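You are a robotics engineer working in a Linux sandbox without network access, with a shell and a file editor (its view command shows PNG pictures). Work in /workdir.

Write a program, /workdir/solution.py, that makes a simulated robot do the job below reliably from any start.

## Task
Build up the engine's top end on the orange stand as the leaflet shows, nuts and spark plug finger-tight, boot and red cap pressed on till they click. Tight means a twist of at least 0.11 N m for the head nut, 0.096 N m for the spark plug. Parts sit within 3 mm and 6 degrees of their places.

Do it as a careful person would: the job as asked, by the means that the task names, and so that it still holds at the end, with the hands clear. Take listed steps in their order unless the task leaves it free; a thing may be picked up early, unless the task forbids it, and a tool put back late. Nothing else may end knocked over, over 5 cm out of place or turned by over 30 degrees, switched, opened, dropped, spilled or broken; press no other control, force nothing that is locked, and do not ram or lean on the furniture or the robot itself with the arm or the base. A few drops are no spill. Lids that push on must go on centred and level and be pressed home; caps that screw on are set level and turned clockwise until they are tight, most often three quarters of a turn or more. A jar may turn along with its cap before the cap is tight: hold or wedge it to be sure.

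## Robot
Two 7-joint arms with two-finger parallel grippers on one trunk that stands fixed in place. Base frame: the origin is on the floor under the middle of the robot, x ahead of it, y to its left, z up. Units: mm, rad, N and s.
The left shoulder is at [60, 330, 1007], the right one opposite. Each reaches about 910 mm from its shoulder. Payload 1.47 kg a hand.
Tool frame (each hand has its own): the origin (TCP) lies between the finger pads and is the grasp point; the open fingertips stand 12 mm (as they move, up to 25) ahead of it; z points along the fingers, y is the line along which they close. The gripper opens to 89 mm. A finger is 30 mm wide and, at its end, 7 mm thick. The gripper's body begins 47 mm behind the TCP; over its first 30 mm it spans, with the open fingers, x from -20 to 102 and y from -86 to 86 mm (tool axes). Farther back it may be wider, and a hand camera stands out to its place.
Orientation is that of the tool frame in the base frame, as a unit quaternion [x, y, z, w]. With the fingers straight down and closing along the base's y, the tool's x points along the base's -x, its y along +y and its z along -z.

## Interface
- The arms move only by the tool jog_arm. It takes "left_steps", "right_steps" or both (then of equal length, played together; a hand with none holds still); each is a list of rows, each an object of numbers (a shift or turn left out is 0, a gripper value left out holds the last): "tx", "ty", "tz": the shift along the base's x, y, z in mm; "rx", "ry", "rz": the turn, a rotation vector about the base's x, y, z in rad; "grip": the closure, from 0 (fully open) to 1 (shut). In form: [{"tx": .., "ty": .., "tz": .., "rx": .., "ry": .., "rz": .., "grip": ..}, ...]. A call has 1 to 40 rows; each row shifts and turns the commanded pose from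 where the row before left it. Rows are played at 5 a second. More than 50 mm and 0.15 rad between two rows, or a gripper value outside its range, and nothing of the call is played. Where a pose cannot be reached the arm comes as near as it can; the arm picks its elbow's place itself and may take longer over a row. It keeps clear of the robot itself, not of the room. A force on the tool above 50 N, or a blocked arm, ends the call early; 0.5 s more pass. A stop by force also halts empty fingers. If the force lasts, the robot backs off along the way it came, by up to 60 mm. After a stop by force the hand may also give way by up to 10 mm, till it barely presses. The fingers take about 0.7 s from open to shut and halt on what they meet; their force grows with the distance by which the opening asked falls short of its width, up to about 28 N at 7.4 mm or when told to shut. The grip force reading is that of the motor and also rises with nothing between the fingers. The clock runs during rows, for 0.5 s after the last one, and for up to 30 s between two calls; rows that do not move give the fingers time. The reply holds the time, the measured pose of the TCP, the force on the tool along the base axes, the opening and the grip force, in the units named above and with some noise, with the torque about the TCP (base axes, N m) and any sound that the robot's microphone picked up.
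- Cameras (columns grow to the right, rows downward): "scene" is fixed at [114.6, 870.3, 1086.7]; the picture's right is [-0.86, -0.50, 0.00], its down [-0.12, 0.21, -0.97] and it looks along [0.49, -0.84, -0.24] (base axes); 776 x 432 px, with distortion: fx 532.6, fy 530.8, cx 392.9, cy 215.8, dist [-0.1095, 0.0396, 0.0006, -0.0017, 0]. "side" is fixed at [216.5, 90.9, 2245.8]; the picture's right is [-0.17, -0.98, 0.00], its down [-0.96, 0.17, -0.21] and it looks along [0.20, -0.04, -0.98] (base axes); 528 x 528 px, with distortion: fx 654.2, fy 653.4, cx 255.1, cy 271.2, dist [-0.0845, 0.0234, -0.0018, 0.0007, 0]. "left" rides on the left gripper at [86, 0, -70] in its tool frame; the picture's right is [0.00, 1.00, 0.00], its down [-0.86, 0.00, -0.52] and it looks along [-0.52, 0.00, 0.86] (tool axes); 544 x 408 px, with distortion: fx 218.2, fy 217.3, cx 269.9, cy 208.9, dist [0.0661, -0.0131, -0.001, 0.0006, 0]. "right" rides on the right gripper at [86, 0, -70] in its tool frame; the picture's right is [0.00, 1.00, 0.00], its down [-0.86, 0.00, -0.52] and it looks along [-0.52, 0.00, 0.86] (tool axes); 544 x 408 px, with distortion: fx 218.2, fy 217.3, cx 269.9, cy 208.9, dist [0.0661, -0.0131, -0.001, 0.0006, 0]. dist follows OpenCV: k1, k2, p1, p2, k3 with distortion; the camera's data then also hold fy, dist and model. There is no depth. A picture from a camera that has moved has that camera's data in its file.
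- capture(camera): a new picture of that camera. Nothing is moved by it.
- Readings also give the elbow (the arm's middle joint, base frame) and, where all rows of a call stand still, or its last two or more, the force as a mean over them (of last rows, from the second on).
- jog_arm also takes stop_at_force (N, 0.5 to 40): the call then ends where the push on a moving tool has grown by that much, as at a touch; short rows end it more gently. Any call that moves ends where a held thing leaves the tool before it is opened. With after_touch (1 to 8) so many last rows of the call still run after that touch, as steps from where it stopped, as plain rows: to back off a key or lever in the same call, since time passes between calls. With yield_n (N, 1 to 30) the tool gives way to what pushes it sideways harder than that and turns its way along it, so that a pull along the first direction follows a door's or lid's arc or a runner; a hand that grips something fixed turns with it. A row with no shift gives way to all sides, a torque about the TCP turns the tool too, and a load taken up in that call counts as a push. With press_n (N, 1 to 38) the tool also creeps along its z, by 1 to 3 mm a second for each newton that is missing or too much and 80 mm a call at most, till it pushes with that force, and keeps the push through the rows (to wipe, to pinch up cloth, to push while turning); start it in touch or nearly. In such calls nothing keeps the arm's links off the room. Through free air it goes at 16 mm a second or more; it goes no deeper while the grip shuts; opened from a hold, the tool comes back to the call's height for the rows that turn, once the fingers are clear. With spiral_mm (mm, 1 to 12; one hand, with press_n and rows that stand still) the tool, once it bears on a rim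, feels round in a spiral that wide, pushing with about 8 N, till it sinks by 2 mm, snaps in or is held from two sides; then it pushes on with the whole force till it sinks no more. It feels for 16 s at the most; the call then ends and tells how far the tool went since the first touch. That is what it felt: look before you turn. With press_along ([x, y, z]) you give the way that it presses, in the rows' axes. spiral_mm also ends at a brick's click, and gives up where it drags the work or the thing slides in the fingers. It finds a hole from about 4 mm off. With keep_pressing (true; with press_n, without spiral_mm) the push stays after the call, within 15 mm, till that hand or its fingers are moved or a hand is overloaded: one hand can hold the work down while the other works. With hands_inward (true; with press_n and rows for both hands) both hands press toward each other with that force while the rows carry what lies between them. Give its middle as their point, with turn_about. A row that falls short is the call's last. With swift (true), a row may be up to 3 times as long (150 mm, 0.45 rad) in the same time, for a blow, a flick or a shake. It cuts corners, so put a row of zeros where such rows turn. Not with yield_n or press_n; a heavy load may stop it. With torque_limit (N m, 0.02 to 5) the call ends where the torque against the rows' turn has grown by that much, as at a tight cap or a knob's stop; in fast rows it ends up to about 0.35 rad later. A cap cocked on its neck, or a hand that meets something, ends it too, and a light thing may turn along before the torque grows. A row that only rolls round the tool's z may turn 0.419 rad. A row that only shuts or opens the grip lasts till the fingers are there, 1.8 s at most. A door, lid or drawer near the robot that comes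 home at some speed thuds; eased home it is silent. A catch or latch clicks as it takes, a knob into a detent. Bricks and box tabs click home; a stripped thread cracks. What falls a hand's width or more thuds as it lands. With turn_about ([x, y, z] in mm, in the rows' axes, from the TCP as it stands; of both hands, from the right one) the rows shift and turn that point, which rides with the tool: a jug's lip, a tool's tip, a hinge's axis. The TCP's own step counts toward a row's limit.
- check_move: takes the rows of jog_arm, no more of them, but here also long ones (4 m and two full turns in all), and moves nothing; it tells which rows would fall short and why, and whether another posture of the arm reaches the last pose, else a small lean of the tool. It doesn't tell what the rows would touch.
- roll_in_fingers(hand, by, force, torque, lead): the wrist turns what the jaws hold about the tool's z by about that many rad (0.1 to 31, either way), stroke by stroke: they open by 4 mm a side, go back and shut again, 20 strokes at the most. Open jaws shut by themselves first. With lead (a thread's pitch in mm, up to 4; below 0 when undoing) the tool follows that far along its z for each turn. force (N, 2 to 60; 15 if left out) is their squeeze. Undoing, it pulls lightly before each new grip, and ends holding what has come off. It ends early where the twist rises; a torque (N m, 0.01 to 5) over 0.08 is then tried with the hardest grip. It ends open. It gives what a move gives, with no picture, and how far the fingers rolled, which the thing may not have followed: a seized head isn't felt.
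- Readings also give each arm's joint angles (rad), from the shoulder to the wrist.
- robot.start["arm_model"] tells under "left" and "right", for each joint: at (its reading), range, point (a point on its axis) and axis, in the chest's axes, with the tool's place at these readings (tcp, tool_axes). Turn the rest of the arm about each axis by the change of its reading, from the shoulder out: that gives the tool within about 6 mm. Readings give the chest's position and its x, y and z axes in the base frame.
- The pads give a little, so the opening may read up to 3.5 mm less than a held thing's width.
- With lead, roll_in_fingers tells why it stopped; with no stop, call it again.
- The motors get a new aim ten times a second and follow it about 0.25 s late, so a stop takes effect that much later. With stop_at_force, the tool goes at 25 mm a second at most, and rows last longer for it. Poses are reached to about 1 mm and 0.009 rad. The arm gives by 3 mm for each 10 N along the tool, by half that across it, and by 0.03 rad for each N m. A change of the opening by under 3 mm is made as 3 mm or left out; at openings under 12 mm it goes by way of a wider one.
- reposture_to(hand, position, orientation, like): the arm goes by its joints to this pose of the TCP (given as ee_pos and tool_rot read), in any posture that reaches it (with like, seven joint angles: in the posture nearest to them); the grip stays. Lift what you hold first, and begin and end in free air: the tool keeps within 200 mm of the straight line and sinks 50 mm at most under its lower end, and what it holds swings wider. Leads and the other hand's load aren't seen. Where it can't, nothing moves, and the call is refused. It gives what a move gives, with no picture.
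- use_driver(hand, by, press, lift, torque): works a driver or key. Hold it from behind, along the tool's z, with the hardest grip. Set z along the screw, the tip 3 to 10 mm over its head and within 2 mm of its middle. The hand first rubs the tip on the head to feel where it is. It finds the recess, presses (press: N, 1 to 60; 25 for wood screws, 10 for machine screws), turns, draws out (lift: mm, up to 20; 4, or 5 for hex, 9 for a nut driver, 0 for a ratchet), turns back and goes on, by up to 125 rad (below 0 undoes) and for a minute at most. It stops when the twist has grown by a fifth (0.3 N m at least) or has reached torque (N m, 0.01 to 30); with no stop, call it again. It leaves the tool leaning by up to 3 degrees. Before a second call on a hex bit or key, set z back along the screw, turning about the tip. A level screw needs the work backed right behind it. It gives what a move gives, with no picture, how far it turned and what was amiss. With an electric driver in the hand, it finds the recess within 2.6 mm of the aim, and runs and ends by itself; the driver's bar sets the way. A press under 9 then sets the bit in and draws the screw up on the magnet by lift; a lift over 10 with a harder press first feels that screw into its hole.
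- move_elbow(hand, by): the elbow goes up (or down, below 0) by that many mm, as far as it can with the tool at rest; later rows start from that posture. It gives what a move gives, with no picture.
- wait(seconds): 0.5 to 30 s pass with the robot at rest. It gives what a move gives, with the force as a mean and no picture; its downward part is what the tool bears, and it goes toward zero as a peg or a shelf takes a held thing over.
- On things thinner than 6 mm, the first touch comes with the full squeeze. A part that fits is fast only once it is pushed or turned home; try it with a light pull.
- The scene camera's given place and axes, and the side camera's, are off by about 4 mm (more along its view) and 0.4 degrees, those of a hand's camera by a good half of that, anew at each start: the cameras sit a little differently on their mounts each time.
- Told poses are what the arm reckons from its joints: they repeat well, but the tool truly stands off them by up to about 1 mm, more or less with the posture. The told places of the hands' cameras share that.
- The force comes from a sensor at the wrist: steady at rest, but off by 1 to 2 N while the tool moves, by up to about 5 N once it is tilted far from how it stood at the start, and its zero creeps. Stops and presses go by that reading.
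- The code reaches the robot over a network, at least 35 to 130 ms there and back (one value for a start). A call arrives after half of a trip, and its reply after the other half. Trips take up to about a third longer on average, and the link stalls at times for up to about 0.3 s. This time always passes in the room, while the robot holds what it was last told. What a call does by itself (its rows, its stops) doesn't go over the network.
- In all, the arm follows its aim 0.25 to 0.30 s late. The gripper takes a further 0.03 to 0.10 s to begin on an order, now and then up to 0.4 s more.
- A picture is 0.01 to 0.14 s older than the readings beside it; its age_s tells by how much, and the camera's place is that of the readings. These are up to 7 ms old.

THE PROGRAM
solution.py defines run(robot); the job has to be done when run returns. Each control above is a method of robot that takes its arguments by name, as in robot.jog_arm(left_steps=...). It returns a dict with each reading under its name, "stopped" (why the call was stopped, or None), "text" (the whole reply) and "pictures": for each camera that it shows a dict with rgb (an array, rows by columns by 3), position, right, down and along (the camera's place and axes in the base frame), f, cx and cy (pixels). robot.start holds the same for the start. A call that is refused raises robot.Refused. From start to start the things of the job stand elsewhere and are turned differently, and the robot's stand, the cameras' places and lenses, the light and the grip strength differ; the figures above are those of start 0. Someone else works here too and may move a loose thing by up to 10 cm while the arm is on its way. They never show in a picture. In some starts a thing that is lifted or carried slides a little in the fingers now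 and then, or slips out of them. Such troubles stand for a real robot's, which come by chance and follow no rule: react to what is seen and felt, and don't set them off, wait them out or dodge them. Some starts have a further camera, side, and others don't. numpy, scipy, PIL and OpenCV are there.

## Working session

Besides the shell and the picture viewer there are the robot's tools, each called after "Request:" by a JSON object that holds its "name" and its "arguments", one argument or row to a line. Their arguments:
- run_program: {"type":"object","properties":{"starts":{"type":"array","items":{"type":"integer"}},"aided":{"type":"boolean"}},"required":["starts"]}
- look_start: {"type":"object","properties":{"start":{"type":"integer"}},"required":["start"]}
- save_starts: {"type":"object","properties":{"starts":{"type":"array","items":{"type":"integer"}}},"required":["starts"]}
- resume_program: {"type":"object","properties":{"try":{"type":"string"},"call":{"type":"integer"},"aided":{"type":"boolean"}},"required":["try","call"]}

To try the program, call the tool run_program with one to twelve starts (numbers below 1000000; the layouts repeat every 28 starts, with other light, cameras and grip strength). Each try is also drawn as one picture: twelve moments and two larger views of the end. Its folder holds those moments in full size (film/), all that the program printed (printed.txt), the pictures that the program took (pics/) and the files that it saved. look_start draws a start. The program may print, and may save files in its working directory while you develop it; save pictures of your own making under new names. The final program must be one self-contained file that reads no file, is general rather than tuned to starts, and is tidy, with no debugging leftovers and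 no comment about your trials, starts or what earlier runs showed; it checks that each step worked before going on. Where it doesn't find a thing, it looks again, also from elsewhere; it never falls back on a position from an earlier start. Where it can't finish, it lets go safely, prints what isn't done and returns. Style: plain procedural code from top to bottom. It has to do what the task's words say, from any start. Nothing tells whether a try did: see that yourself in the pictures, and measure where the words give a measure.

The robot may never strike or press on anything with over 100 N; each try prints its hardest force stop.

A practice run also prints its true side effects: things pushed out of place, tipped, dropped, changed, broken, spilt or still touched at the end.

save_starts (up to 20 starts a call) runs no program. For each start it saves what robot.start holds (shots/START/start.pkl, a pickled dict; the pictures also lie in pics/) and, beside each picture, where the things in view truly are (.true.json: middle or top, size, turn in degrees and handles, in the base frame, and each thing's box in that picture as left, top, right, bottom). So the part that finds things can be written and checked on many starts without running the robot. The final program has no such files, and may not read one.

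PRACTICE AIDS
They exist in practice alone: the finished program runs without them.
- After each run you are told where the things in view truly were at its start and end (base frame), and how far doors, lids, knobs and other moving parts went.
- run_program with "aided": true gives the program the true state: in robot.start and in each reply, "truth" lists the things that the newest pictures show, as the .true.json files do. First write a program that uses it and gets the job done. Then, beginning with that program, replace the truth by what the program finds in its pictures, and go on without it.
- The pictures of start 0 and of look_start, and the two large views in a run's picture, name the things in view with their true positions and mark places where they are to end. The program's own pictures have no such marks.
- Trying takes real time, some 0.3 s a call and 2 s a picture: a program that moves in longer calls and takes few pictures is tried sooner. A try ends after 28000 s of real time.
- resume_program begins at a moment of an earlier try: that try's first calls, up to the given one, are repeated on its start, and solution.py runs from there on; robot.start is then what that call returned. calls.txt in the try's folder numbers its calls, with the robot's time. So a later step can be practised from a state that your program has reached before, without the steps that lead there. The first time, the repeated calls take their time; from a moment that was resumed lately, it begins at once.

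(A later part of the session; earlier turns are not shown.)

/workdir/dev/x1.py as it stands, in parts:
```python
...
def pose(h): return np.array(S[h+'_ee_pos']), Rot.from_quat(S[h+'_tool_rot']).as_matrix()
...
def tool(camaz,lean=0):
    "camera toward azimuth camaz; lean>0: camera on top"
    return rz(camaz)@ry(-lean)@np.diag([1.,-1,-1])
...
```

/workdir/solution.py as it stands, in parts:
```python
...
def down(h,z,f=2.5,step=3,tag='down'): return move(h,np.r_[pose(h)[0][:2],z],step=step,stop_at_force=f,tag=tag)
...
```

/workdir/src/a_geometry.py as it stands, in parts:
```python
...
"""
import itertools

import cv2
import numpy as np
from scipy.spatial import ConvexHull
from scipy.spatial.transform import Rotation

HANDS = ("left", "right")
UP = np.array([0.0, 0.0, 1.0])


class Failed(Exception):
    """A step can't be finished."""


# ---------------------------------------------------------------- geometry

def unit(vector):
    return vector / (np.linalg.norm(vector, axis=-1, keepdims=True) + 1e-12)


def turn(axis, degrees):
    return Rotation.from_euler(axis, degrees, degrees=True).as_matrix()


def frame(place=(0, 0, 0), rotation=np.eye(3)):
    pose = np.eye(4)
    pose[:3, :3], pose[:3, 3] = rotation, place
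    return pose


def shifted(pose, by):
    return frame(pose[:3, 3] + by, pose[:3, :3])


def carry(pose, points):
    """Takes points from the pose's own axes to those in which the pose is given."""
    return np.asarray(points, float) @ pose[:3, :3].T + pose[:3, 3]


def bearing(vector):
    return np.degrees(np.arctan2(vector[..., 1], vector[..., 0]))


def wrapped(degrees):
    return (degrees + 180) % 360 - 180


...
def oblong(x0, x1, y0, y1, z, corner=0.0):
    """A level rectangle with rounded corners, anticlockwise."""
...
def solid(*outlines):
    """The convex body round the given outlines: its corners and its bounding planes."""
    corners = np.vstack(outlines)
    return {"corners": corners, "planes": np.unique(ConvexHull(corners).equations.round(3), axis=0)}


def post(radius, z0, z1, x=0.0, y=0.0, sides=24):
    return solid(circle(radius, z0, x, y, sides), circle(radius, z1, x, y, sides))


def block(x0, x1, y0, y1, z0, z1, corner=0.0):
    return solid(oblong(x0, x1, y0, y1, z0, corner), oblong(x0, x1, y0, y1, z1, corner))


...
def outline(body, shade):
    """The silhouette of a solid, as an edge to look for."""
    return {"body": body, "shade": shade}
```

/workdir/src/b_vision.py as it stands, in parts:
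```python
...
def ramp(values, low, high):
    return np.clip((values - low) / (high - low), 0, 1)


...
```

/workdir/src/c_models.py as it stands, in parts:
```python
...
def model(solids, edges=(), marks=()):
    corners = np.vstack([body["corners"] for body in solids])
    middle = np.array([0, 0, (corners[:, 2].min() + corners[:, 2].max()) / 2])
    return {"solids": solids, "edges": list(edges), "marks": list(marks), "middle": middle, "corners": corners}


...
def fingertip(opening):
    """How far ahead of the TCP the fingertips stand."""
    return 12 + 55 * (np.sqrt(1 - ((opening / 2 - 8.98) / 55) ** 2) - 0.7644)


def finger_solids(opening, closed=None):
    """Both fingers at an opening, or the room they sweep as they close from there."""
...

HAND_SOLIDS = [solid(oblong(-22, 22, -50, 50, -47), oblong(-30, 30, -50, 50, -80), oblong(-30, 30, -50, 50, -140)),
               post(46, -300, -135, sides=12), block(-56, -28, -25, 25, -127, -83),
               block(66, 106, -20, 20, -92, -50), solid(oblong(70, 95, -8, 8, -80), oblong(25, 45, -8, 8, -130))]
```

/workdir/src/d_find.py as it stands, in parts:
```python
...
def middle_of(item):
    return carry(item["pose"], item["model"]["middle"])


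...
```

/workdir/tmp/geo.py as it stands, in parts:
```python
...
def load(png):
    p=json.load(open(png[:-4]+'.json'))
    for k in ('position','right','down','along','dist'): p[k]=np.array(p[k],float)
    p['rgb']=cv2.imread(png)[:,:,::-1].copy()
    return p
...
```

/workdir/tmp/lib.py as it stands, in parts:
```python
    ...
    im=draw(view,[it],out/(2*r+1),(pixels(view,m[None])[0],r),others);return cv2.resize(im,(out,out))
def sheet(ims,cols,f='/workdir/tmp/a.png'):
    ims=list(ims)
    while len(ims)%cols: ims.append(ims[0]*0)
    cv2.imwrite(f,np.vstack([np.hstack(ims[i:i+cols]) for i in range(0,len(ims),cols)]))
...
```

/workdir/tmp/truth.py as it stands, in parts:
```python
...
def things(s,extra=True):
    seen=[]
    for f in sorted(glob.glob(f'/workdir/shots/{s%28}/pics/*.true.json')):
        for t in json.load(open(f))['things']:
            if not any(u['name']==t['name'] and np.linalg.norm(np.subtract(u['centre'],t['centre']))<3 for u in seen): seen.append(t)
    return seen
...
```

```bash
cd /workdir/src; python - <<'E'
import re
p='c_models.py';s=open(p).read()
a=s.index('HAND_SOLIDS = ')
s=s[:a]+'''HAND_SOLIDS = [block(-20, 20, -50, 50, -83, -47), block(-30, 30, -50, 50, -140, -86), post(46, -300, -135, sides=12),
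               block(-56, -28, -25, 25, -127, -86), block(66, 106, -20, 20, -92, -50),
               solid(oblong(70, 95, -8, 8, -80), oblong(25, 45, -8, 8, -130))]
'''
open(p,'w').write(s)
p='a_geometry.py';s=open(p).read()
s=s.replace('import itertools\n','import functools\nimport itertools\n').replace('from scipy.spatial import ConvexHull\nfrom scipy.spatial.transform import Rotation\n','from scipy.ndimage import maximum_filter1d\nfrom scipy.spatial import ConvexHull\nfrom scipy.spatial.transform import Rotation, Slerp\n')
s=s.replace('''UP = np.array([0.0, 0.0, 1.0])
''','''UP = np.array([0.0, 0.0, 1.0])
LEVEL = np.array([1.0, 1.0, 0.0])
DOWN = np.diag([1.0, -1.0, -1.0])  # the tool with its fingers down and its camera toward +x
OPEN = 89.0
''')
s=s.replace('''    """A step can't be finished."""
''','''    """A step can't be finished."""


class Missed(Exception):
    """One try at a step went wrong; it can be tried again."""
''')
s=s.replace('''def carry(pose''','''def apart(rotations, other):
    """The angles between rotations."""
    return np.degrees(np.arccos(np.clip(((rotations * other).sum((-1, -2)) - 1) / 2, -1, 1)))


def carry(pose''')
open(p,'w').write(s)
E
cat > e_space.py <<'E'

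# ---------------------------------------------------------------- free space and reach

MARGINS = {"tight": 1, "easy": 3, "wide": 7}  # by how much things are widened in the height maps


def surface(solids, spacing):
    """Points all over these solids, their corners and edges first."""
    corners, edges, faces = [body["corners"] for body in solids], [], []
    for triangle in np.vstack([points[ConvexHull(points).simplices] for points in corners]):
        count = int(np.ptp(triangle, axis=0).max() / spacing) + 1
        weights = np.array([(i, j, count - i - j) for i in range(count + 1) for j in range(count + 1 - i)]) / count
        edges.append(weights[weights.min(1) == 0] @ triangle)
        faces.append(weights[weights.min(1) > 0] @ triangle)
    points = np.vstack(corners + edges + faces)
    return points[np.unique(np.floor(points / spacing), axis=0, return_index=True)[1]].astype(np.float32)


@functools.lru_cache(None)
def hand_points(opening, closed):
    """Points on the fingertips, and on the rest of the hand, in the tool's frame."""
    solids = finger_solids(opening, closed)
    return surface(solids[:2] + solids[3:5], 3), surface(solids[2::3] + HAND_SOLIDS, 10)


def everything(world, but=None):
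    return [item for item in world["boards"] + world["clutter"] + world["parts"] + [world["engine"]] if item is not but]


def free_space(world, things):
    """Height maps of these things on the bench, 1 mm a cell."""
    low = world["low"]
    heights = np.full((world["high"] - low).astype(int), world["bench"], np.float32)
    for item in things:
        for body in item["model"]["solids"]:
            corners = carry(item["pose"], body["corners"])
            mask = np.zeros(heights.shape, np.uint8)
            hull = cv2.convexHull(np.rint(corners[:, :2] - low)[:, ::-1].astype(np.int32))
            y, x, width, height = cv2.boundingRect(cv2.fillConvexPoly(mask, hull, 1))
            cells = np.argwhere(mask[x:x + height, y:y + width]) + [x, y]
            planes = body["planes"] @ np.linalg.inv(item["pose"])
            planes = planes[planes[:, 2] > 0.15]
            tops = -(((cells + low) @ planes[:, :2].T + planes[:, 3]) / planes[:, 2])
            heights[tuple(cells.T)] = np.maximum(heights[tuple(cells.T)], tops.min(1, initial=corners[:, 2].max()))
    space = {name: cv2.dilate(heights, cv2.getStructuringElement(cv2.MORPH_ELLIPSE, (2 * by + 1, 2 * by + 1)))
             for name, by in MARGINS.items()}
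    return dict(space, low=low)


def gaps(space, margin, poses, points):
    """For each pose, the least height of the points over a height map."""
    heights, result = space[margin], []
    for start in range(0, len(poses), 500):
        some = poses[start:start + 500].astype(np.float32)
        x, y, z = np.moveaxis(some[:, :3, :3] @ points.T + some[:, :3, 3:], 1, 0)
        rows = np.clip(x + float(0.5 - space["low"][0]), 0, heights.shape[0] - 1).astype(np.int32)
        columns = np.clip(y + float(0.5 - space["low"][1]), 0, heights.shape[1] - 1).astype(np.int32)
        result.append((z - heights.ravel()[rows * heights.shape[1] + columns]).min(1))
    return np.concatenate(result)


def headroom(space, poses, opening, closed):
    """How far the hand could sink from each pose: at most, and with room to spare round the fingers."""
    tips, rest = hand_points(opening, closed)
    body = gaps(space, "wide", poses, rest) - 3
    return [np.minimum(gaps(space, margin, poses, tips) - 1.2, body) for margin in ("tight", "easy")]


def spare_reach(shoulder, poses):
    """How much farther the arm could stretch at these poses of its tool."""
    arm = poses[..., :3, 3] - 247 * poses[..., :3, 2] - shoulder
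    along = (arm * poses[..., :3, 2]).sum(-1)
    across = np.sqrt(np.maximum((arm * arm).sum(-1) - along ** 2, 0))
    return 649 - np.hypot(across - 76, along)


def twist(shoulder, poses):
    """How far the tool is rolled from having its camera on the side away from the shoulder."""
    x, z = poses[..., :3, 0], poses[..., :3, 2]
    level = x + x[..., 2:] / (1.001 - z[..., 2:]) * (z - UP)
    return wrapped(bearing(level) - bearing(poses[..., :3, 3] - shoulder))


def strain(shoulder, poses, rise=0.0):
    """A cost for how awkward these poses, and the same ones raised, are for the arm; infinite if it can't."""
    raised = poses.copy()
    raised[..., 2, 3] += rise
    spare = np.minimum(spare_reach(shoulder, poses), spare_reach(shoulder, raised))
    rolled = np.abs(twist(shoulder, poses))
    aside = np.linalg.norm(np.cross(poses[..., :3, 2], unit((poses[..., :3, 3] - shoulder) * LEVEL)) * UP, axis=-1)
    cost = np.maximum(25 - spare, 0) / 25 + np.maximum(rolled - 110, 0) / 30 + np.maximum(300 - 649 + spare, 0) / 50
    return np.where((spare > 6) & (rolled < 158), cost + aside ** 2, np.inf)


def swing(pose):
    """The rotation vector by which the tool leans from straight down."""
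    return unit(np.cross(-UP, pose[:3, 2])) * np.arccos(np.clip(-pose[2, 2], -1, 1))


def route(space, shoulder, start, goal, points, pull):
    """Poses from over the start to over the goal that keep the points clear of the bench's things.

    The way bends toward the shoulder by pull, and the tool never rolls through the wrist's dead side.
    """
    ends = np.array([start, goal])
    swings, twists = np.array([swing(start), swing(goal)]), twist(shoulder, ends)
    turning = np.degrees(np.linalg.norm(swings[1] - swings[0])) + abs(twists[1] - twists[0])
    share = np.linspace(0, 1, int(max(np.linalg.norm(goal[:3, 3] - start[:3, 3]) / 12, turning / 2.5, pull / 5)) + 2)
    weights = np.c_[1 - share, share]
    places = weights @ ends[:, :3, 3]
    places += pull * np.sin(np.pi * share)[:, None] * unit((shoulder - places) * LEVEL)
    rolls = turn("z", (weights @ twists + bearing(places - shoulder))[:, None])
    poses = np.array([frame(place, Rotation.from_rotvec(lean).as_matrix() @ roll @ DOWN)
                      for place, lean, roll in zip(places, weights @ swings, rolls)])
    length = np.linalg.norm((goal - start)[:2, 3]) + 2 * turning + pull
    for _ in range(2):
        clear = poses[:, 2, 3] - gaps(space, "wide", poses, points) + min(4 + length / 5, 25)
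        poses[:, 2, 3] = np.maximum(poses[:, 2, 3], maximum_filter1d(clear, 9))
        inward = unit((shoulder - poses[:, :3, 3]) * LEVEL)
        poses[:, :3, 3] += inward * np.maximum(4 - spare_reach(shoulder, poses), 0)[:, None]
    return poses
E
cat > f_plan.py <<'E'

# ---------------------------------------------------------------- planning grasps

ANY_WAY = tuple(range(0, 180, 15))
SYMMETRY = {"barrel": 360, "head": 180, "base gasket": 90, "head gasket": 90}  # the other parts are round


def grip_kind(site, width, half, turns=ANY_WAY, depth=7.0, slide=12, lean=37.5, enough=1.0, keep_off=(), cost=0.0):
    """A way to hold a part.

    The pads close along the y axis of the site (a pose in the part's frame, which may be turned about the
    part's axis) on faces that reach half = (x, z) from it. The fingertips may reach depth past the site and
    slide aside from it. They should cover enough of those faces, and none of the points to keep off.
    """
    faces = np.array(list(itertools.product(np.linspace(-half[0], half[0], 7), [0], np.linspace(-half[1], half[1], 7))))
    return {"site": site, "width": width, "faces": faces, "turns": turns, "depth": depth, "enough": enough,
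            "slides": np.arange(-slide, slide + 1, 3), "leans": np.arange(-min(lean, 30), lean + 1, 7.5),
            "keep off": np.reshape(keep_off, (-1, 3)), "cost": cost}


def end_pinch(length):
    return grip_kind(frame(UP * length / 2, turn("x", 90)), length, (2, 2), (0,), 5.0, 6, 15, cost=2.0)


GASKET_GRIP = grip_kind(frame(UP * 0.7), 86.0, (27, 0), (0, 90), 11.0, 21, 30, 0.45)
GRIPS = {
    "cap": [grip_kind(frame(UP * 8), 31.0, (0, 6))],
    "dowel": [grip_kind(frame(UP * 8), 12.0, (0, 6)), end_pinch(16.0)],
    "base gasket": [GASKET_GRIP],
    "barrel": [grip_kind(frame((0, 29.6, 54)), 26.8, (11, 5), (0, 90, 180, 270), 9.5, 0, 15)],
    "head gasket": [GASKET_GRIP],
    "head": [grip_kind(frame(UP * 19.3), 78.4, (12, 3), (90,), 4.0, 12, 30, 0.6)],
    "washer": [grip_kind(frame(UP), 17.0, (1, 0.5), depth=6.0)],
    "nut": [grip_kind(frame(UP * 12), 15.0, (0, 10)), end_pinch(27.5)],
    "plug": [grip_kind(frame(UP * 40), 10.5, (0, 10), keep_off=[(x, 0, -12) for x in (-8, 0, 8)]),
             grip_kind(frame(UP * 23), 17.5, (0, 4), cost=0.5)],
    "boot": [grip_kind(frame(UP * 26), 19.5, (0, 10), depth=8.5)],
}


def is_round(kind):
    return kind not in SYMMETRY


def levelled(item):
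    """A part's pose; a round one that doesn't stand upright is rolled so that its y axis is level."""
    axis = item["pose"][:3, 2]
    if not is_round(item["kind"]) or abs(axis[2]) > 0.97:
        return item["pose"]
    y = unit(np.cross(UP, axis))
    return frame(item["pose"][:3, 3], np.c_[np.cross(y, axis), y, axis])


def insets(poses, points, width):
    """How far inside the pads' outline the points lie, for each pose of the tool."""
    local = (points - poses[:, None, :3, 3]) @ poses[:, :3, :3]
    return np.minimum(15 - np.abs(local[..., 0]), fingertip(width) - local[..., 2])


def grasps_at(space, site, grip):
    """The free grasps at one site of a part: poses of the tool, openings to come with, and costs."""
    width, poses, costs = grip["width"], [], []
    for across in (site[:3, 1], -site[:3, 1]):
        up = unit(UP - across[2] * across)
        axes = np.c_[np.cross(across, up), across, up]
        for lean in grip["leans"]:
            rotation = axes @ turn("y", -lean) @ DOWN
            corner = 15 * abs(np.sin(np.radians(lean)))
            for slide in grip["slides"]:
                tip = site[:3, 3] + axes @ (slide, 0, corner - grip["depth"])
                poses.append(frame(tip - fingertip(width) * rotation[:, 2], rotation))
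                costs.append(grip["cost"] + max(lean, -1.5 * lean) / 30 + abs(slide) / 60 + 3 * abs(across[2]))
    poses, found = np.array(poses), []
    for play, extra in ((14, 0.0), (7, 0.7)):
        opening = min(width + play, OPEN)
        at_most, easily = headroom(space, poses, opening, width)
        for higher in (0, 2, 4):
            rise = np.maximum(-at_most, 0) + higher
            raised = poses.copy()
            raised[:, :3, 3] += np.outer(rise, up)
            covered = ramp(insets(raised, carry(site, grip["faces"]), width), 0, 3.5).mean(1) / grip["enough"]
            good = (covered > 0.4) & (insets(raised, carry(site, grip["keep off"]), width) < -1.5).all(1)
            cost = costs + 3 * np.maximum(1 - covered, 0) + extra + 1.0 * (easily + rise < -0.5)
            found += [(pose, opening, width, price) for pose, price in zip(raised[good], cost[good])]
        poses, costs = poses[at_most < -1], np.array(costs)[at_most < -1]
        if opening == OPEN or not len(poses):
            break
    return found


def grasps(space, item):
    found = []
    for grip in GRIPS[item["kind"]]:
        for angle in grip["turns"]:
            site = levelled(item) @ frame(rotation=turn("z", angle)) @ grip["site"]
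            if abs(site[2, 1]) < 0.35:
                found += grasps_at(space, site, grip)
    return found


def alike(kind, pose):
    """The poses in which a part fills the same place."""
    poses = [pose @ frame(rotation=turn("z", angle)) for angle in range(0, 360, SYMMETRY.get(kind, 15))]
    if kind == "dowel":
        poses += [other @ frame(UP * 16, DOWN) for other in poses]
    return np.array(poses)


def best_release(space, shoulder, holds, widths, costs, goal):
    """Which hold to use and at which target, so that the hand is free and in reach there.

    A hold is the tool's pose in the part's frame. The goal has the targets (poses of the part), how far over
    them the part comes in, how far over them it may be let go, and the cost of each mm of that.
    Returns the whole cost, the hold's number, the tool's pose at the target and how far over it to let go.
    """
    poses = (goal["targets"] @ holds[:, None]).reshape(-1, 4, 4)
    index = np.arange(len(poses)) // len(goal["targets"])
    least = costs[index] + strain(shoulder, poses, goal["entry"] + 10) + 9 * (poses[:, 2, 2] > 0.3)
    order, best = np.argsort(least), (9.0, None, None, None)
    for start in range(0, len(order), 600):
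        some = order[start:start + 600]
        some = some[least[some] < best[0]]
        for width in set(widths[index[some]]):
            group = some[widths[index[some]] == width]
            at_most, easily = headroom(space, poses[group], min(width + 6, OPEN), width)
            drop = np.maximum(-at_most, 0)
            cost = least[group] + np.minimum(goal["drop cost"] * drop, 4) + 0.7 * (easily + drop < -0.5)
            cost[drop > goal["drop"]] = np.inf
            if cost.min() < best[0]:
                best = (cost.min(), index[group][cost.argmin()], poses[group][cost.argmin()], drop[cost.argmin()])
        if not len(some):
            break
    return best


def best_plan(job, item, goal, hands=HANDS):
    """The easiest way for one hand to take a part and bring it to the goal, or None."""
    space = free_space(job, everything(job, but=item))
    found, plans = grasps(space, item), []
    if not found:
        return None
    poses, openings, widths, costs = map(np.array, zip(*found))
    for hand in hands:
        shoulder = job["shoulders"][hand]
        cost = costs + strain(shoulder, poses, 50) + apart(poses[:, :3, :3], tool_pose(job, hand)[:3, :3]) / 400
        some = np.flatnonzero(np.isfinite(cost))
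        holds = np.linalg.inv(levelled(item)) @ poses[some]
        whole, chosen, release, _ = best_release(space, shoulder, holds, widths[some], cost[some], goal)
        if chosen is not None:
            plans.append({"cost": whole, "hand": hand, "item": item, "pose": poses[some[chosen]], "release": release,
                          "opening": openings[some[chosen]], "width": widths[some[chosen]]})
    return min(plans, key=lambda plan: plan["cost"], default=None)
E
```

```text
(no output)
```

```bash
cd /workdir/src; cat >> f_plan.py <<'E'


def step(kind, spot, seat, entry, press, drop=0.5, drop_cost=0.0, tight=None):
    """A part's way onto the engine, with heights over the bench.

    It comes in at the entry and is pushed toward its seat with press. It may be let go up to drop over the seat.
    A screwed part then goes on down till it is tight.
    """
    return {"kind": kind, "seat": frame((*spot, seat)), "entry": entry - seat, "press": press,
            "drop": drop, "drop cost": drop_cost, "tight": frame((*spot, tight or seat))}


BARREL_TOP = DECK + GASKET + BARREL
HEAD_FOOT = BARREL_TOP + GASKET
STEPS = (
    [step("cap", NECK, 64.3, NECK_TOP, 25)]
    + [step("dowel", stud, DECK - 8, STUD_TOP, 5, 85, 0.01) for stud in STUDS[:2]]
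    + [step("base gasket", (0, 0), DECK, STUD_TOP, 5, 75, 0.25), step("barrel", (0, 0), DECK + GASKET, STUD_TOP, 8)]
    + [step("dowel", stud, BARREL_TOP - 8, STUD_TOP, 5, 28, 0.03) for stud in STUDS[:2]]
    + [step("head gasket", (0, 0), BARREL_TOP, STUD_TOP, 5, 22, 0.25), step("head", (0, 0), HEAD_FOOT, STUD_TOP, 8)]
    + [step("washer", stud, HEAD_FOOT + HEAD_PLATE, STUD_TOP, 0, 11.5, 0.15) for stud in STUDS]
    + [step("nut", stud, STUD_TOP - 4.5, STUD_TOP, 4, tight=HEAD_FOOT + HEAD_PLATE + 2) for stud in STUDS]
    + [step("plug", (0, 0), HEAD_FOOT + 20.2, HEAD_FOOT + HEAD, 4, tight=HEAD_FOOT + 14.7),
       step("boot", (0, 0), HEAD_FOOT + 45.7, HEAD_FOOT + 74.7, 25)]
)


def goal_of(job, task):
    return dict(task, targets=alike(task["kind"], job["engine"]["pose"] @ task["seat"]))


def with_part(whole, kind, pose):
    """A model with a part added at a pose in its frame."""
    def moved(body):
        return solid(carry(pose, body["corners"]))

    edges = [outline(moved(edge["body"]), edge["shade"]) if "body" in edge else
             {**edge, "from": carry(pose, edge["from"]), "to": carry(pose, edge["to"])}
             for edge in MODELS[kind]["edges"] if kind in SYMMETRY]
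    return model(whole["solids"] + [moved(body) for body in MODELS[kind]["solids"]], whole["edges"] + edges)


def screwing_poses(engine):
    """The tool straight over each stud and rolled all round, as when it turns a nut."""
    return np.array([engine @ frame((*stud, STUD_TOP + 26), turn("z", angle) @ DOWN)
                     for stud in STUDS for angle in range(0, 360, 20)])


def swept_plate(engine, shift):
    corners = carry(engine["pose"], oblong(-79, 79, -96, 66, 0))
    return np.vstack([corners, corners + shift])


def lowest_under(space, corners):
    """The highest point of a height map inside the hull of these corners."""
    mask = np.zeros(space["tight"].shape, np.uint8)
    cv2.fillConvexPoly(mask, cv2.convexHull(np.rint(corners[:, :2] - space["low"])[:, ::-1].astype(np.int32)), 1)
    return space["tight"][mask > 0].max()


def best_slide(job):
    """The hand that is to turn the nuts, and the least slide of the stand that lets it reach every stud."""
    engine, options = job["engine"], []
    fixed = free_space(job, job["boards"] + job["clutter"])
    loose = free_space(job, job["parts"])
    for hand, shift in itertools.product(HANDS, itertools.product(range(-160, 1, 5), range(-30, 31, 5), [0])):
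        poses = screwing_poses(shifted(engine["pose"], shift))
        lack = max(12 - spare_reach(job["shoulders"][hand], poses[::18]).min(), 0)
        options.append((np.linalg.norm(shift) + 20 * lack, hand, np.array(shift, float), poses))
    best = (np.inf, HANDS[0], np.zeros(3))
    for cost, hand, shift, poses in sorted(options, key=lambda option: option[0]):
        if cost > best[0]:
            break
        way = swept_plate(engine, shift)
        if shift.any() and lowest_under(fixed, way) > job["bench"] + 1:
            continue
        cost += 30 * (shift.any() and lowest_under(loose, way) > job["bench"] + 1)
        cost += 200 * (gaps(fixed, "wide", poses, hand_points(27, 27)[1]).min() < 10)
        best = min(best, (cost, hand, shift), key=lambda option: option[0])
    return best[1:]
E
sed -i 's/lowest_under/highest_within/g' f_plan.py
cd ../tmp; cat > p1.py <<'E'
from lib import *
SH={'left':np.array([60,330,1007.]),'right':np.array([60,-330,1007.])}
def tool_pose(job,h): return frame([500,150 if h=='left' else -150,950],DOWN)
def desc(plan,job):
    if plan is None: return 'NONE'
    p,r,sh=plan['pose'],plan['release'],SH[plan['hand']]
    ln=lambda p:np.degrees(np.arccos(-p[2,2]))*np.sign(p[2,0]+1e-9)
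    return '%s c%.1f ln%d/%d tw%d/%d'%(plan['hand'][0],plan['cost'],round(ln(p)),round(ln(r)),twist(sh,p),twist(sh,r))
def world(s):
    W,known=pickle.load(open(f'/workdir/tmp/w{s}.pkl','rb'))
    for k in known[1:]: k['model']=MODELS[k['kind']]
    return dict(W,parts=known[1:],shoulders=SH)
def sim(s,job):
    t0=time.time();h,shift=best_slide(job);job['engine']=dict(job['engine'],pose=shifted(job['engine']['pose'],shift));out=[f'{s} slide {h} {shift} {time.time()-t0:.1f}s']
    for task in STEPS:
        t0=time.time();plans=[best_plan(job,it,goal_of(job,task)) for it in job['parts'] if it['kind']==task['kind']];ok=[p for p in plans if p]
        plan=min(ok,key=lambda p:p['cost'],default=None)
        d=''
        if plan:
            d=' d%.0f'%max(0,-headroom(free_space(job,everything(job,plan['item'])),plan['release'][None],min(plan['width']+6,89),plan['width'])[0][0])
            job['parts']=[i for i in job['parts'] if i is not plan['item']]
        out.append('%s %s%s %d/%d'%(task['kind'],desc(plan,job),d,len(ok),len(plans))+(' %.0fs'%(time.time()-t0) if time.time()-t0>4 else ''))
        job['engine']=dict(job['engine'],model=with_part(job['engine']['model'],task['kind'],task['tight']))
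    print(' | '.join(out),flush=True)
if __name__=='__main__':
    for s in map(int,sys.argv[1:]): sim(s,world(s))
E
export OMP_NUM_THREADS=1; time python p1.py 0 1
```

```text
Traceback (most recent call last):
  File "/workdir/tmp/p1.py", line 26, in <module>
    for s in map(int,sys.argv[1:]): sim(s,world(s))
                                    ~~~^^^^^^^^^^^^
  File "/workdir/tmp/p1.py", line 16, in sim
    t0=time.time();plans=[best_plan(job,it,goal_of(job,task)) for it in job['parts'] if it['kind']==task['kind']];ok=[p for p in plans if p]
                          ~~~~~~~~~^^^^^^^^^^^^^^^^^^^^^^^^^^
  File "/workdir/src/f_plan.py", line 145, in best_plan
    cost = costs + strain(shoulder, poses, 50) + apart(poses[:, :3, :3], tool_pose(job, hand)[:3, :3]) / 400
                                                                         ^^^^^^^^^
NameError: name 'tool_pose' is not defined. Did you mean: 'toolpose'?

real	0m1.450s
user	0m1.307s
sys	0m0.074s
```

```bash
cd /workdir/src; cat > g_motion.py <<'E'

# ---------------------------------------------------------------- moving the arms

def call(job, control, **arguments):
    """Uses one of the robot's controls and keeps its readings."""
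    reply = getattr(job["robot"], control)(**arguments)
    job["now"].update(reply)
    return reply


def tool_pose(job, hand):
    return frame(job["now"][hand + "_ee_pos"], Rotation.from_quat(job["now"][hand + "_tool_rot"]).as_matrix())


def opening_of(job, hand):
    return job["now"][hand + "_opening"]


def row(shift=(0, 0, 0), spin=(0, 0, 0)):
    return dict(zip(("tx", "ty", "tz", "rx", "ry", "rz"), map(float, np.r_[shift, spin])))


def closure(opening):
    return {"grip": float(np.clip(1 - opening / OPEN, 0, 1))}


def rows_along(poses, pace=1.0):
    """Even rows that lead through the poses; at pace 1 they are nearly as long as rows may be."""
    poses = np.array(poses)
    turns = Rotation.from_matrix(poses[:, :3, :3])
    effort = np.maximum(np.linalg.norm(np.diff(poses[:, :3, 3], axis=0), axis=1) / 45,
                        (turns[1:] * turns[:-1].inv()).magnitude() / 0.14)
    done = np.r_[0, np.cumsum(effort / pace + 1e-6)]
    marks = np.linspace(0, done[-1], int(np.ceil(done[-1])) + 1)
    places = np.array([np.interp(marks, done, poses[:, axis, 3]) for axis in range(3)]).T
    turns = Slerp(done, turns)(marks)
    return [row(*change) for change in zip(np.diff(places, axis=0), (turns[1:] * turns[:-1].inv()).as_rotvec())]


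def play(job, hand, rows, **options):
    """Plays rows and tells why they were stopped, if they were. A load that left the fingers ends the try."""
    for start in range(0, len(rows), 40):
        stopped = call(job, "jog_arm", **{hand + "_steps": rows[start:start + 40]}, **options)["stopped"]
        load = job["load"]
        if load and load["hand"] == hand and opening_of(job, hand) < load["asked"] + 2.5:
            job["load"] = None
            raise Missed(f"the {load['kind']} slipped out of the fingers")
        if stopped:
            return stopped
    return None


def move(job, hand, goal, pace=1.0, **options):
    return play(job, hand, rows_along([tool_pose(job, hand), goal], pace), **options)


def settle(job, hand, goal):
    """Goes straight to a near pose and corrects until it is there."""
    for _ in range(4):
        now = tool_pose(job, hand)
        if np.linalg.norm((goal - now)[:3, 3] * [1, 1, 0.4]) < 0.45 and apart(goal[:3, :3], now[:3, :3]) < 0.5:
            return
        move(job, hand, goal, 0.5)
    if np.linalg.norm((goal - tool_pose(job, hand))[:3, 3]) > 3:
        raise Missed("the arm fell short of its pose")


def feel_down(job, hand, by, force, way=UP):
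    """Lowers the tool gently and tells whether it touched something."""
    count = max(int(np.ceil(by / 4)), 1)
    return bool(play(job, hand, [row(-way * by / count)] * count, stop_at_force=force))


def moving_points(job, hand, opening):
    """Points on the hand, while its fingers go to an opening, and on its load."""
    narrow, wide = sorted(max(round(value), 4) for value in (opening, opening_of(job, hand)))
    points = list(hand_points(wide, narrow))
    if job["load"] and job["load"]["hand"] == hand:
        points.append(carry(job["load"]["pose"], surface(job["load"]["model"]["solids"], 8)))
    return np.vstack(points).astype(np.float32)


def clear_over(job, hand, pose, opening, by):
    """The pose, raised as far as it takes to be so much over all things, and drawn in to be in reach."""
    space, shoulder = free_space(job, everything(job)), job["shoulders"][hand]
    pose = shifted(pose, UP * max(by - gaps(space, "wide", pose[None], moving_points(job, hand, opening))[0], 0))
    return shifted(pose, unit((shoulder - pose[:3, 3]) * LEVEL) * max(5 - spare_reach(shoulder, pose), 0))


def falls_short(job, hand, poses):
    text = job["robot"].check_move(**{hand + "_steps": rows_along(poses, 3.0)[:40]})["text"]
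    return "would fall short" in text


def go(job, hand, goal, opening=None):
    """Goes to a pose by a free way, with the fingers at an opening when it comes down. False if it can't."""
    start, shoulder, space = tool_pose(job, hand), job["shoulders"][hand], free_space(job, everything(job))
    points = moving_points(job, hand, opening or opening_of(job, hand))
    ways = [(route(space, shoulder, start, goal, points, pull), pull) for pull in (0, 70, 140)]
    for way, _ in sorted(ways, key=lambda option: option[0][:, 2, 3].max() + option[1] / 2):
        if falls_short(job, hand, [start, *way, goal]):
            continue
        rows = rows_along([start, way[0]], 0.8) + [row()] + rows_along(way) + [row()] + rows_along([way[-1], goal], 0.6)
        if opening:
            rows[len(rows) // 3].update(closure(opening))
        if play(job, hand, rows):
            raise Missed("the arm was stopped on its way")
        return np.linalg.norm((goal - tool_pose(job, hand))[:3, 3]) < 8
    return False


def home(job, hand):
    """A pose in free air in front of a hand's shoulder."""
    shoulder = job["shoulders"][hand]
    return frame(shoulder + [330, np.sign(shoulder[1]) * 70, 20], DOWN)


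def untangle(job, hand):
    """Brings an arm home by its joints, into the posture that it has at the start but with the wrist unrolled."""
    pose = tool_pose(job, hand)
    inward = unit((job["shoulders"][hand] - pose[:3, 3]) * LEVEL)
    move(job, hand, clear_over(job, hand, shifted(pose, 20 * UP), opening_of(job, hand), 70), 0.6)
    go(job, hand, frame(home(job, hand)[:3, 3] - 100 * inward, pose[:3, :3]))
    like = list(job["robot"].start[hand + "_joint angles"][:6]) + [0.0]
    call(job, "reposture_to", hand=hand, position=home(job, hand)[:3, 3].tolist(), like=like,
         orientation=Rotation.from_matrix(DOWN).as_quat().tolist())


def travel(job, hand, goal, opening=None):
    """Goes to a pose, after the other hand has gone out of the way."""
    other = HANDS[hand == HANDS[0]]
    if np.linalg.norm((home(job, other) - tool_pose(job, other))[:3, 3]) > 40:
        park(job, other)
    if not go(job, hand, goal, opening):
        untangle(job, hand)
        if not go(job, hand, goal, opening):
            job["banned"].append((hand, goal))
            raise Missed("a pose is out of the arm's reach")


def park(job, hand):
    joints = job["now"][hand + "_joint angles"]
    if not go(job, hand, home(job, hand)) or job["now"][hand + "_joint angles"][5] < 0.3:
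        untangle(job, hand)
E
sed -i '/^    joints = job\["now"\]\[hand + "_joint angles"\]$/d' g_motion.py
python - <<'E'
p='/workdir/src/e_space.py';s=open(p).read()
s=s.replace('''    return [item for item in world["boards"] + world["clutter"] + world["parts"] + [world["engine"]] if item is not but]
''','''    things = world["boards"] + world["clutter"] + world["parts"] + [world["engine"]]
    return [item for item in things if item and item is not but]
''')
open(p,'w').write(s)
p='/workdir/tmp/p1.py';s=open(p).read()
s=s.replace("def tool_pose(job,h): return frame([500,150 if h=='left' else -150,950],DOWN)\n","")
s=s.replace("shoulders=SH)","shoulders=SH,banned=[],load=None,now={h+k:v for h in HANDS for k,v in (('_ee_pos',[500,0,950]),('_tool_rot',[1,0,0,0]),('_opening',89))})")
open(p,'w').write(s)
E
cd ../tmp; export OMP_NUM_THREADS=1; time python p1.py 0 1
```

```text
0 slide right [-45. -20.   0.] 0.8s | cap l c1.8 ln3/2 tw-16/42 d0 1/1 | dowel l c2.2 ln0/0 tw-85/-78 d57 4/4 | dowel l c2.5 ln0/0 tw-99/4 d63 3/3 | base gasket l c1.5 ln0/0 tw1/38 d5 1/1 | barrel l c0.0 ln0/0 tw11/36 d0 1/1 | dowel l c2.7 ln23/23 tw-28/-3 d8 2/2 | dowel l c3.3 ln8/8 tw-61/4 d7 1/1 | head gasket r c2.6 ln9/8 tw-30/-21 d6 1/1 | head r c0.0 ln0/0 tw-7/-21 d0 1/1 | washer r c4.9 ln-8/-6 tw-3/55 d11 4/4 5s | washer r c5.1 ln8/7 tw92/51 d11 3/3 | washer r c5.0 ln-8/-7 tw-9/87 d11 2/2 | washer r c5.0 ln-8/-7 tw-31/-101 d11 1/1 | nut r c0.9 ln0/91 tw-102/-4 d0 4/4 | nut r c1.3 ln0/73 tw-53/7 d0 3/3 | nut l c1.5 ln0/68 tw-93/-6 d0 2/2 | nut r c1.7 ln0/-90 tw-29/107 d0 1/1 | plug l c0.7 ln0/90 tw21/-7 d0 1/1 | boot r c1.0 ln8/97 tw69/-6 d0 1/1
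1 slide left [-95.  30.   0.] 1.6s | cap l c1.4 ln0/-2 tw-29/25 d0 1/1 | dowel l c1.8 ln0/0 tw16/-33 d63 3/4 | dowel l c1.9 ln0/0 tw6/-41 d62 2/3 | base gasket l c3.5 ln2/8 tw-17/22 d11 1/1 | barrel l c0.2 ln0/1 tw-80/-66 d0 1/1 | dowel l c2.2 ln0/0 tw77/25 d8 1/2 | dowel NONE 0/1 | head gasket NONE 0/1 | head r c0.6 ln8/8 tw0/-36 d0 1/1 | washer r c4.8 ln8/6 tw-12/-110 d11 4/4 5s | washer r c5.9 ln30/31 tw-46/53 d11 3/3 | washer r c6.2 ln30/31 tw-97/57 d11 2/2 | washer r c5.3 ln-8/-8 tw-18/-115 d11 1/1 | nut r c0.9 ln0/87 tw102/-5 d0 3/4 | nut r c1.8 ln-8/82 tw108/-37 d0 2/3 | nut r c1.1 ln0/88 tw109/28 d0 1/2 | nut NONE 0/1 | plug l c1.9 ln8/97 tw-35/7 d0 1/1 | boot NONE 0/1
real	0m35.320s
user	0m30.578s
sys	0m0.282s
```

```bash
cd /workdir/tmp; export OMP_NUM_THREADS=1; cat > p2.py <<'E'
from p1 import *
def topview(job,f='/workdir/tmp/a.png',sc=1.3):
    H=free_space(job,everything(job))['tight'];im=cv2.applyColorMap(np.clip(np.sqrt(H-job['bench'])*22,0,255).astype(np.uint8),cv2.COLORMAP_TURBO)[::-1,::-1]
    im=cv2.resize(im,None,fx=sc,fy=sc,interpolation=cv2.INTER_NEAREST)
    px=lambda p:tuple(((job['high']-p[:2])[::-1]*sc).astype(int).tolist())
    for it in job['parts']:
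        cv2.putText(im,'%s %d'%(it['kind'],np.degrees(np.arccos(it['pose'][2,2]))),px(middle_of(it)+[14,0,0]),0,.4,(255,255,255),1)
        cv2.line(im,px(middle_of(it)),px(carry(it['pose'],[0,0,40])),(255,255,255),1)
    return im
if __name__=='__main__':
    job=world(1);cv2.imwrite('a.png',topview(job)[250:900,150:1500])
    for it in job['parts']:
        g=grasps(free_space(job,everything(job,it)),it)
        print(it['kind'],middle_of(it).round(1),it['pose'][:3,2],len(g),min([x[3] for x in g],default=None))
E
python p2.py
```

```text
barrel [762.4 221.4 778.9] [-0.   -0.01  1.  ] 120 0.00632077349383412
head [ 746.4 -194.3  762.8] [0.   0.01 1.  ] 102 0.015807622935295595
base gasket [740.7 361.9 756.4] [ 0.14 -0.    0.99] 175 0.3072075316893607
head gasket [ 773.6 -362.4  752.9] [ 0.   -0.23  0.97] 0 None
cap [638.2 313.  755.9] [-0.03  0.02  1.  ] 4648 0.6692028083957784
boot [797.6 132.5 754.9] [-0.12 -0.89 -0.43] 95 0.9345839264600133
nut [ 592.1 -355.9  755.8] [-0.17  0.98  0.05] 266 0.0
nut [ 656.9 -421.   746.1] [-0.19  0.98  0.03] 252 0.0
nut [ 574.2 -161.8  757.4] [-0.61  0.79  0.01] 301 0.0
nut [533.2  14.7 748.7] [0.99 0.1  0.  ] 310 0.0
plug [628.9 397.3 756.6] [ 0.87 -0.49  0.  ] 263 0.5
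washer [ 662.3 -191.7  757.6] [-0.03 -0.    1.  ] 2268 1.0056555633066848
washer [ 661.7 -251.4  757.9] [-0.01 -0.02  1.  ] 2339 1.0062288860066095
washer [ 661.1 -311.8  757.6] [ 0.   -0.02  1.  ] 1984 1.023468298514744
washer [ 662.9 -131.8  757.8] [-0.01 -0.01  1.  ] 2137 1.0040131442495472
dowel [543.5 188.9 757.3] [-0.  0.  1.] 3336 0.47456796613307506
dowel [617.6 269.  756.9] [0. 0. 1.] 3016 0.5410428476849728
dowel [666.7 449.8 747.6] [0. 0. 1.] 138 1.0195172090311106
dowel [608.6  85.8 748.3] [0. 0. 1.] 2525 0.367701750960486
```

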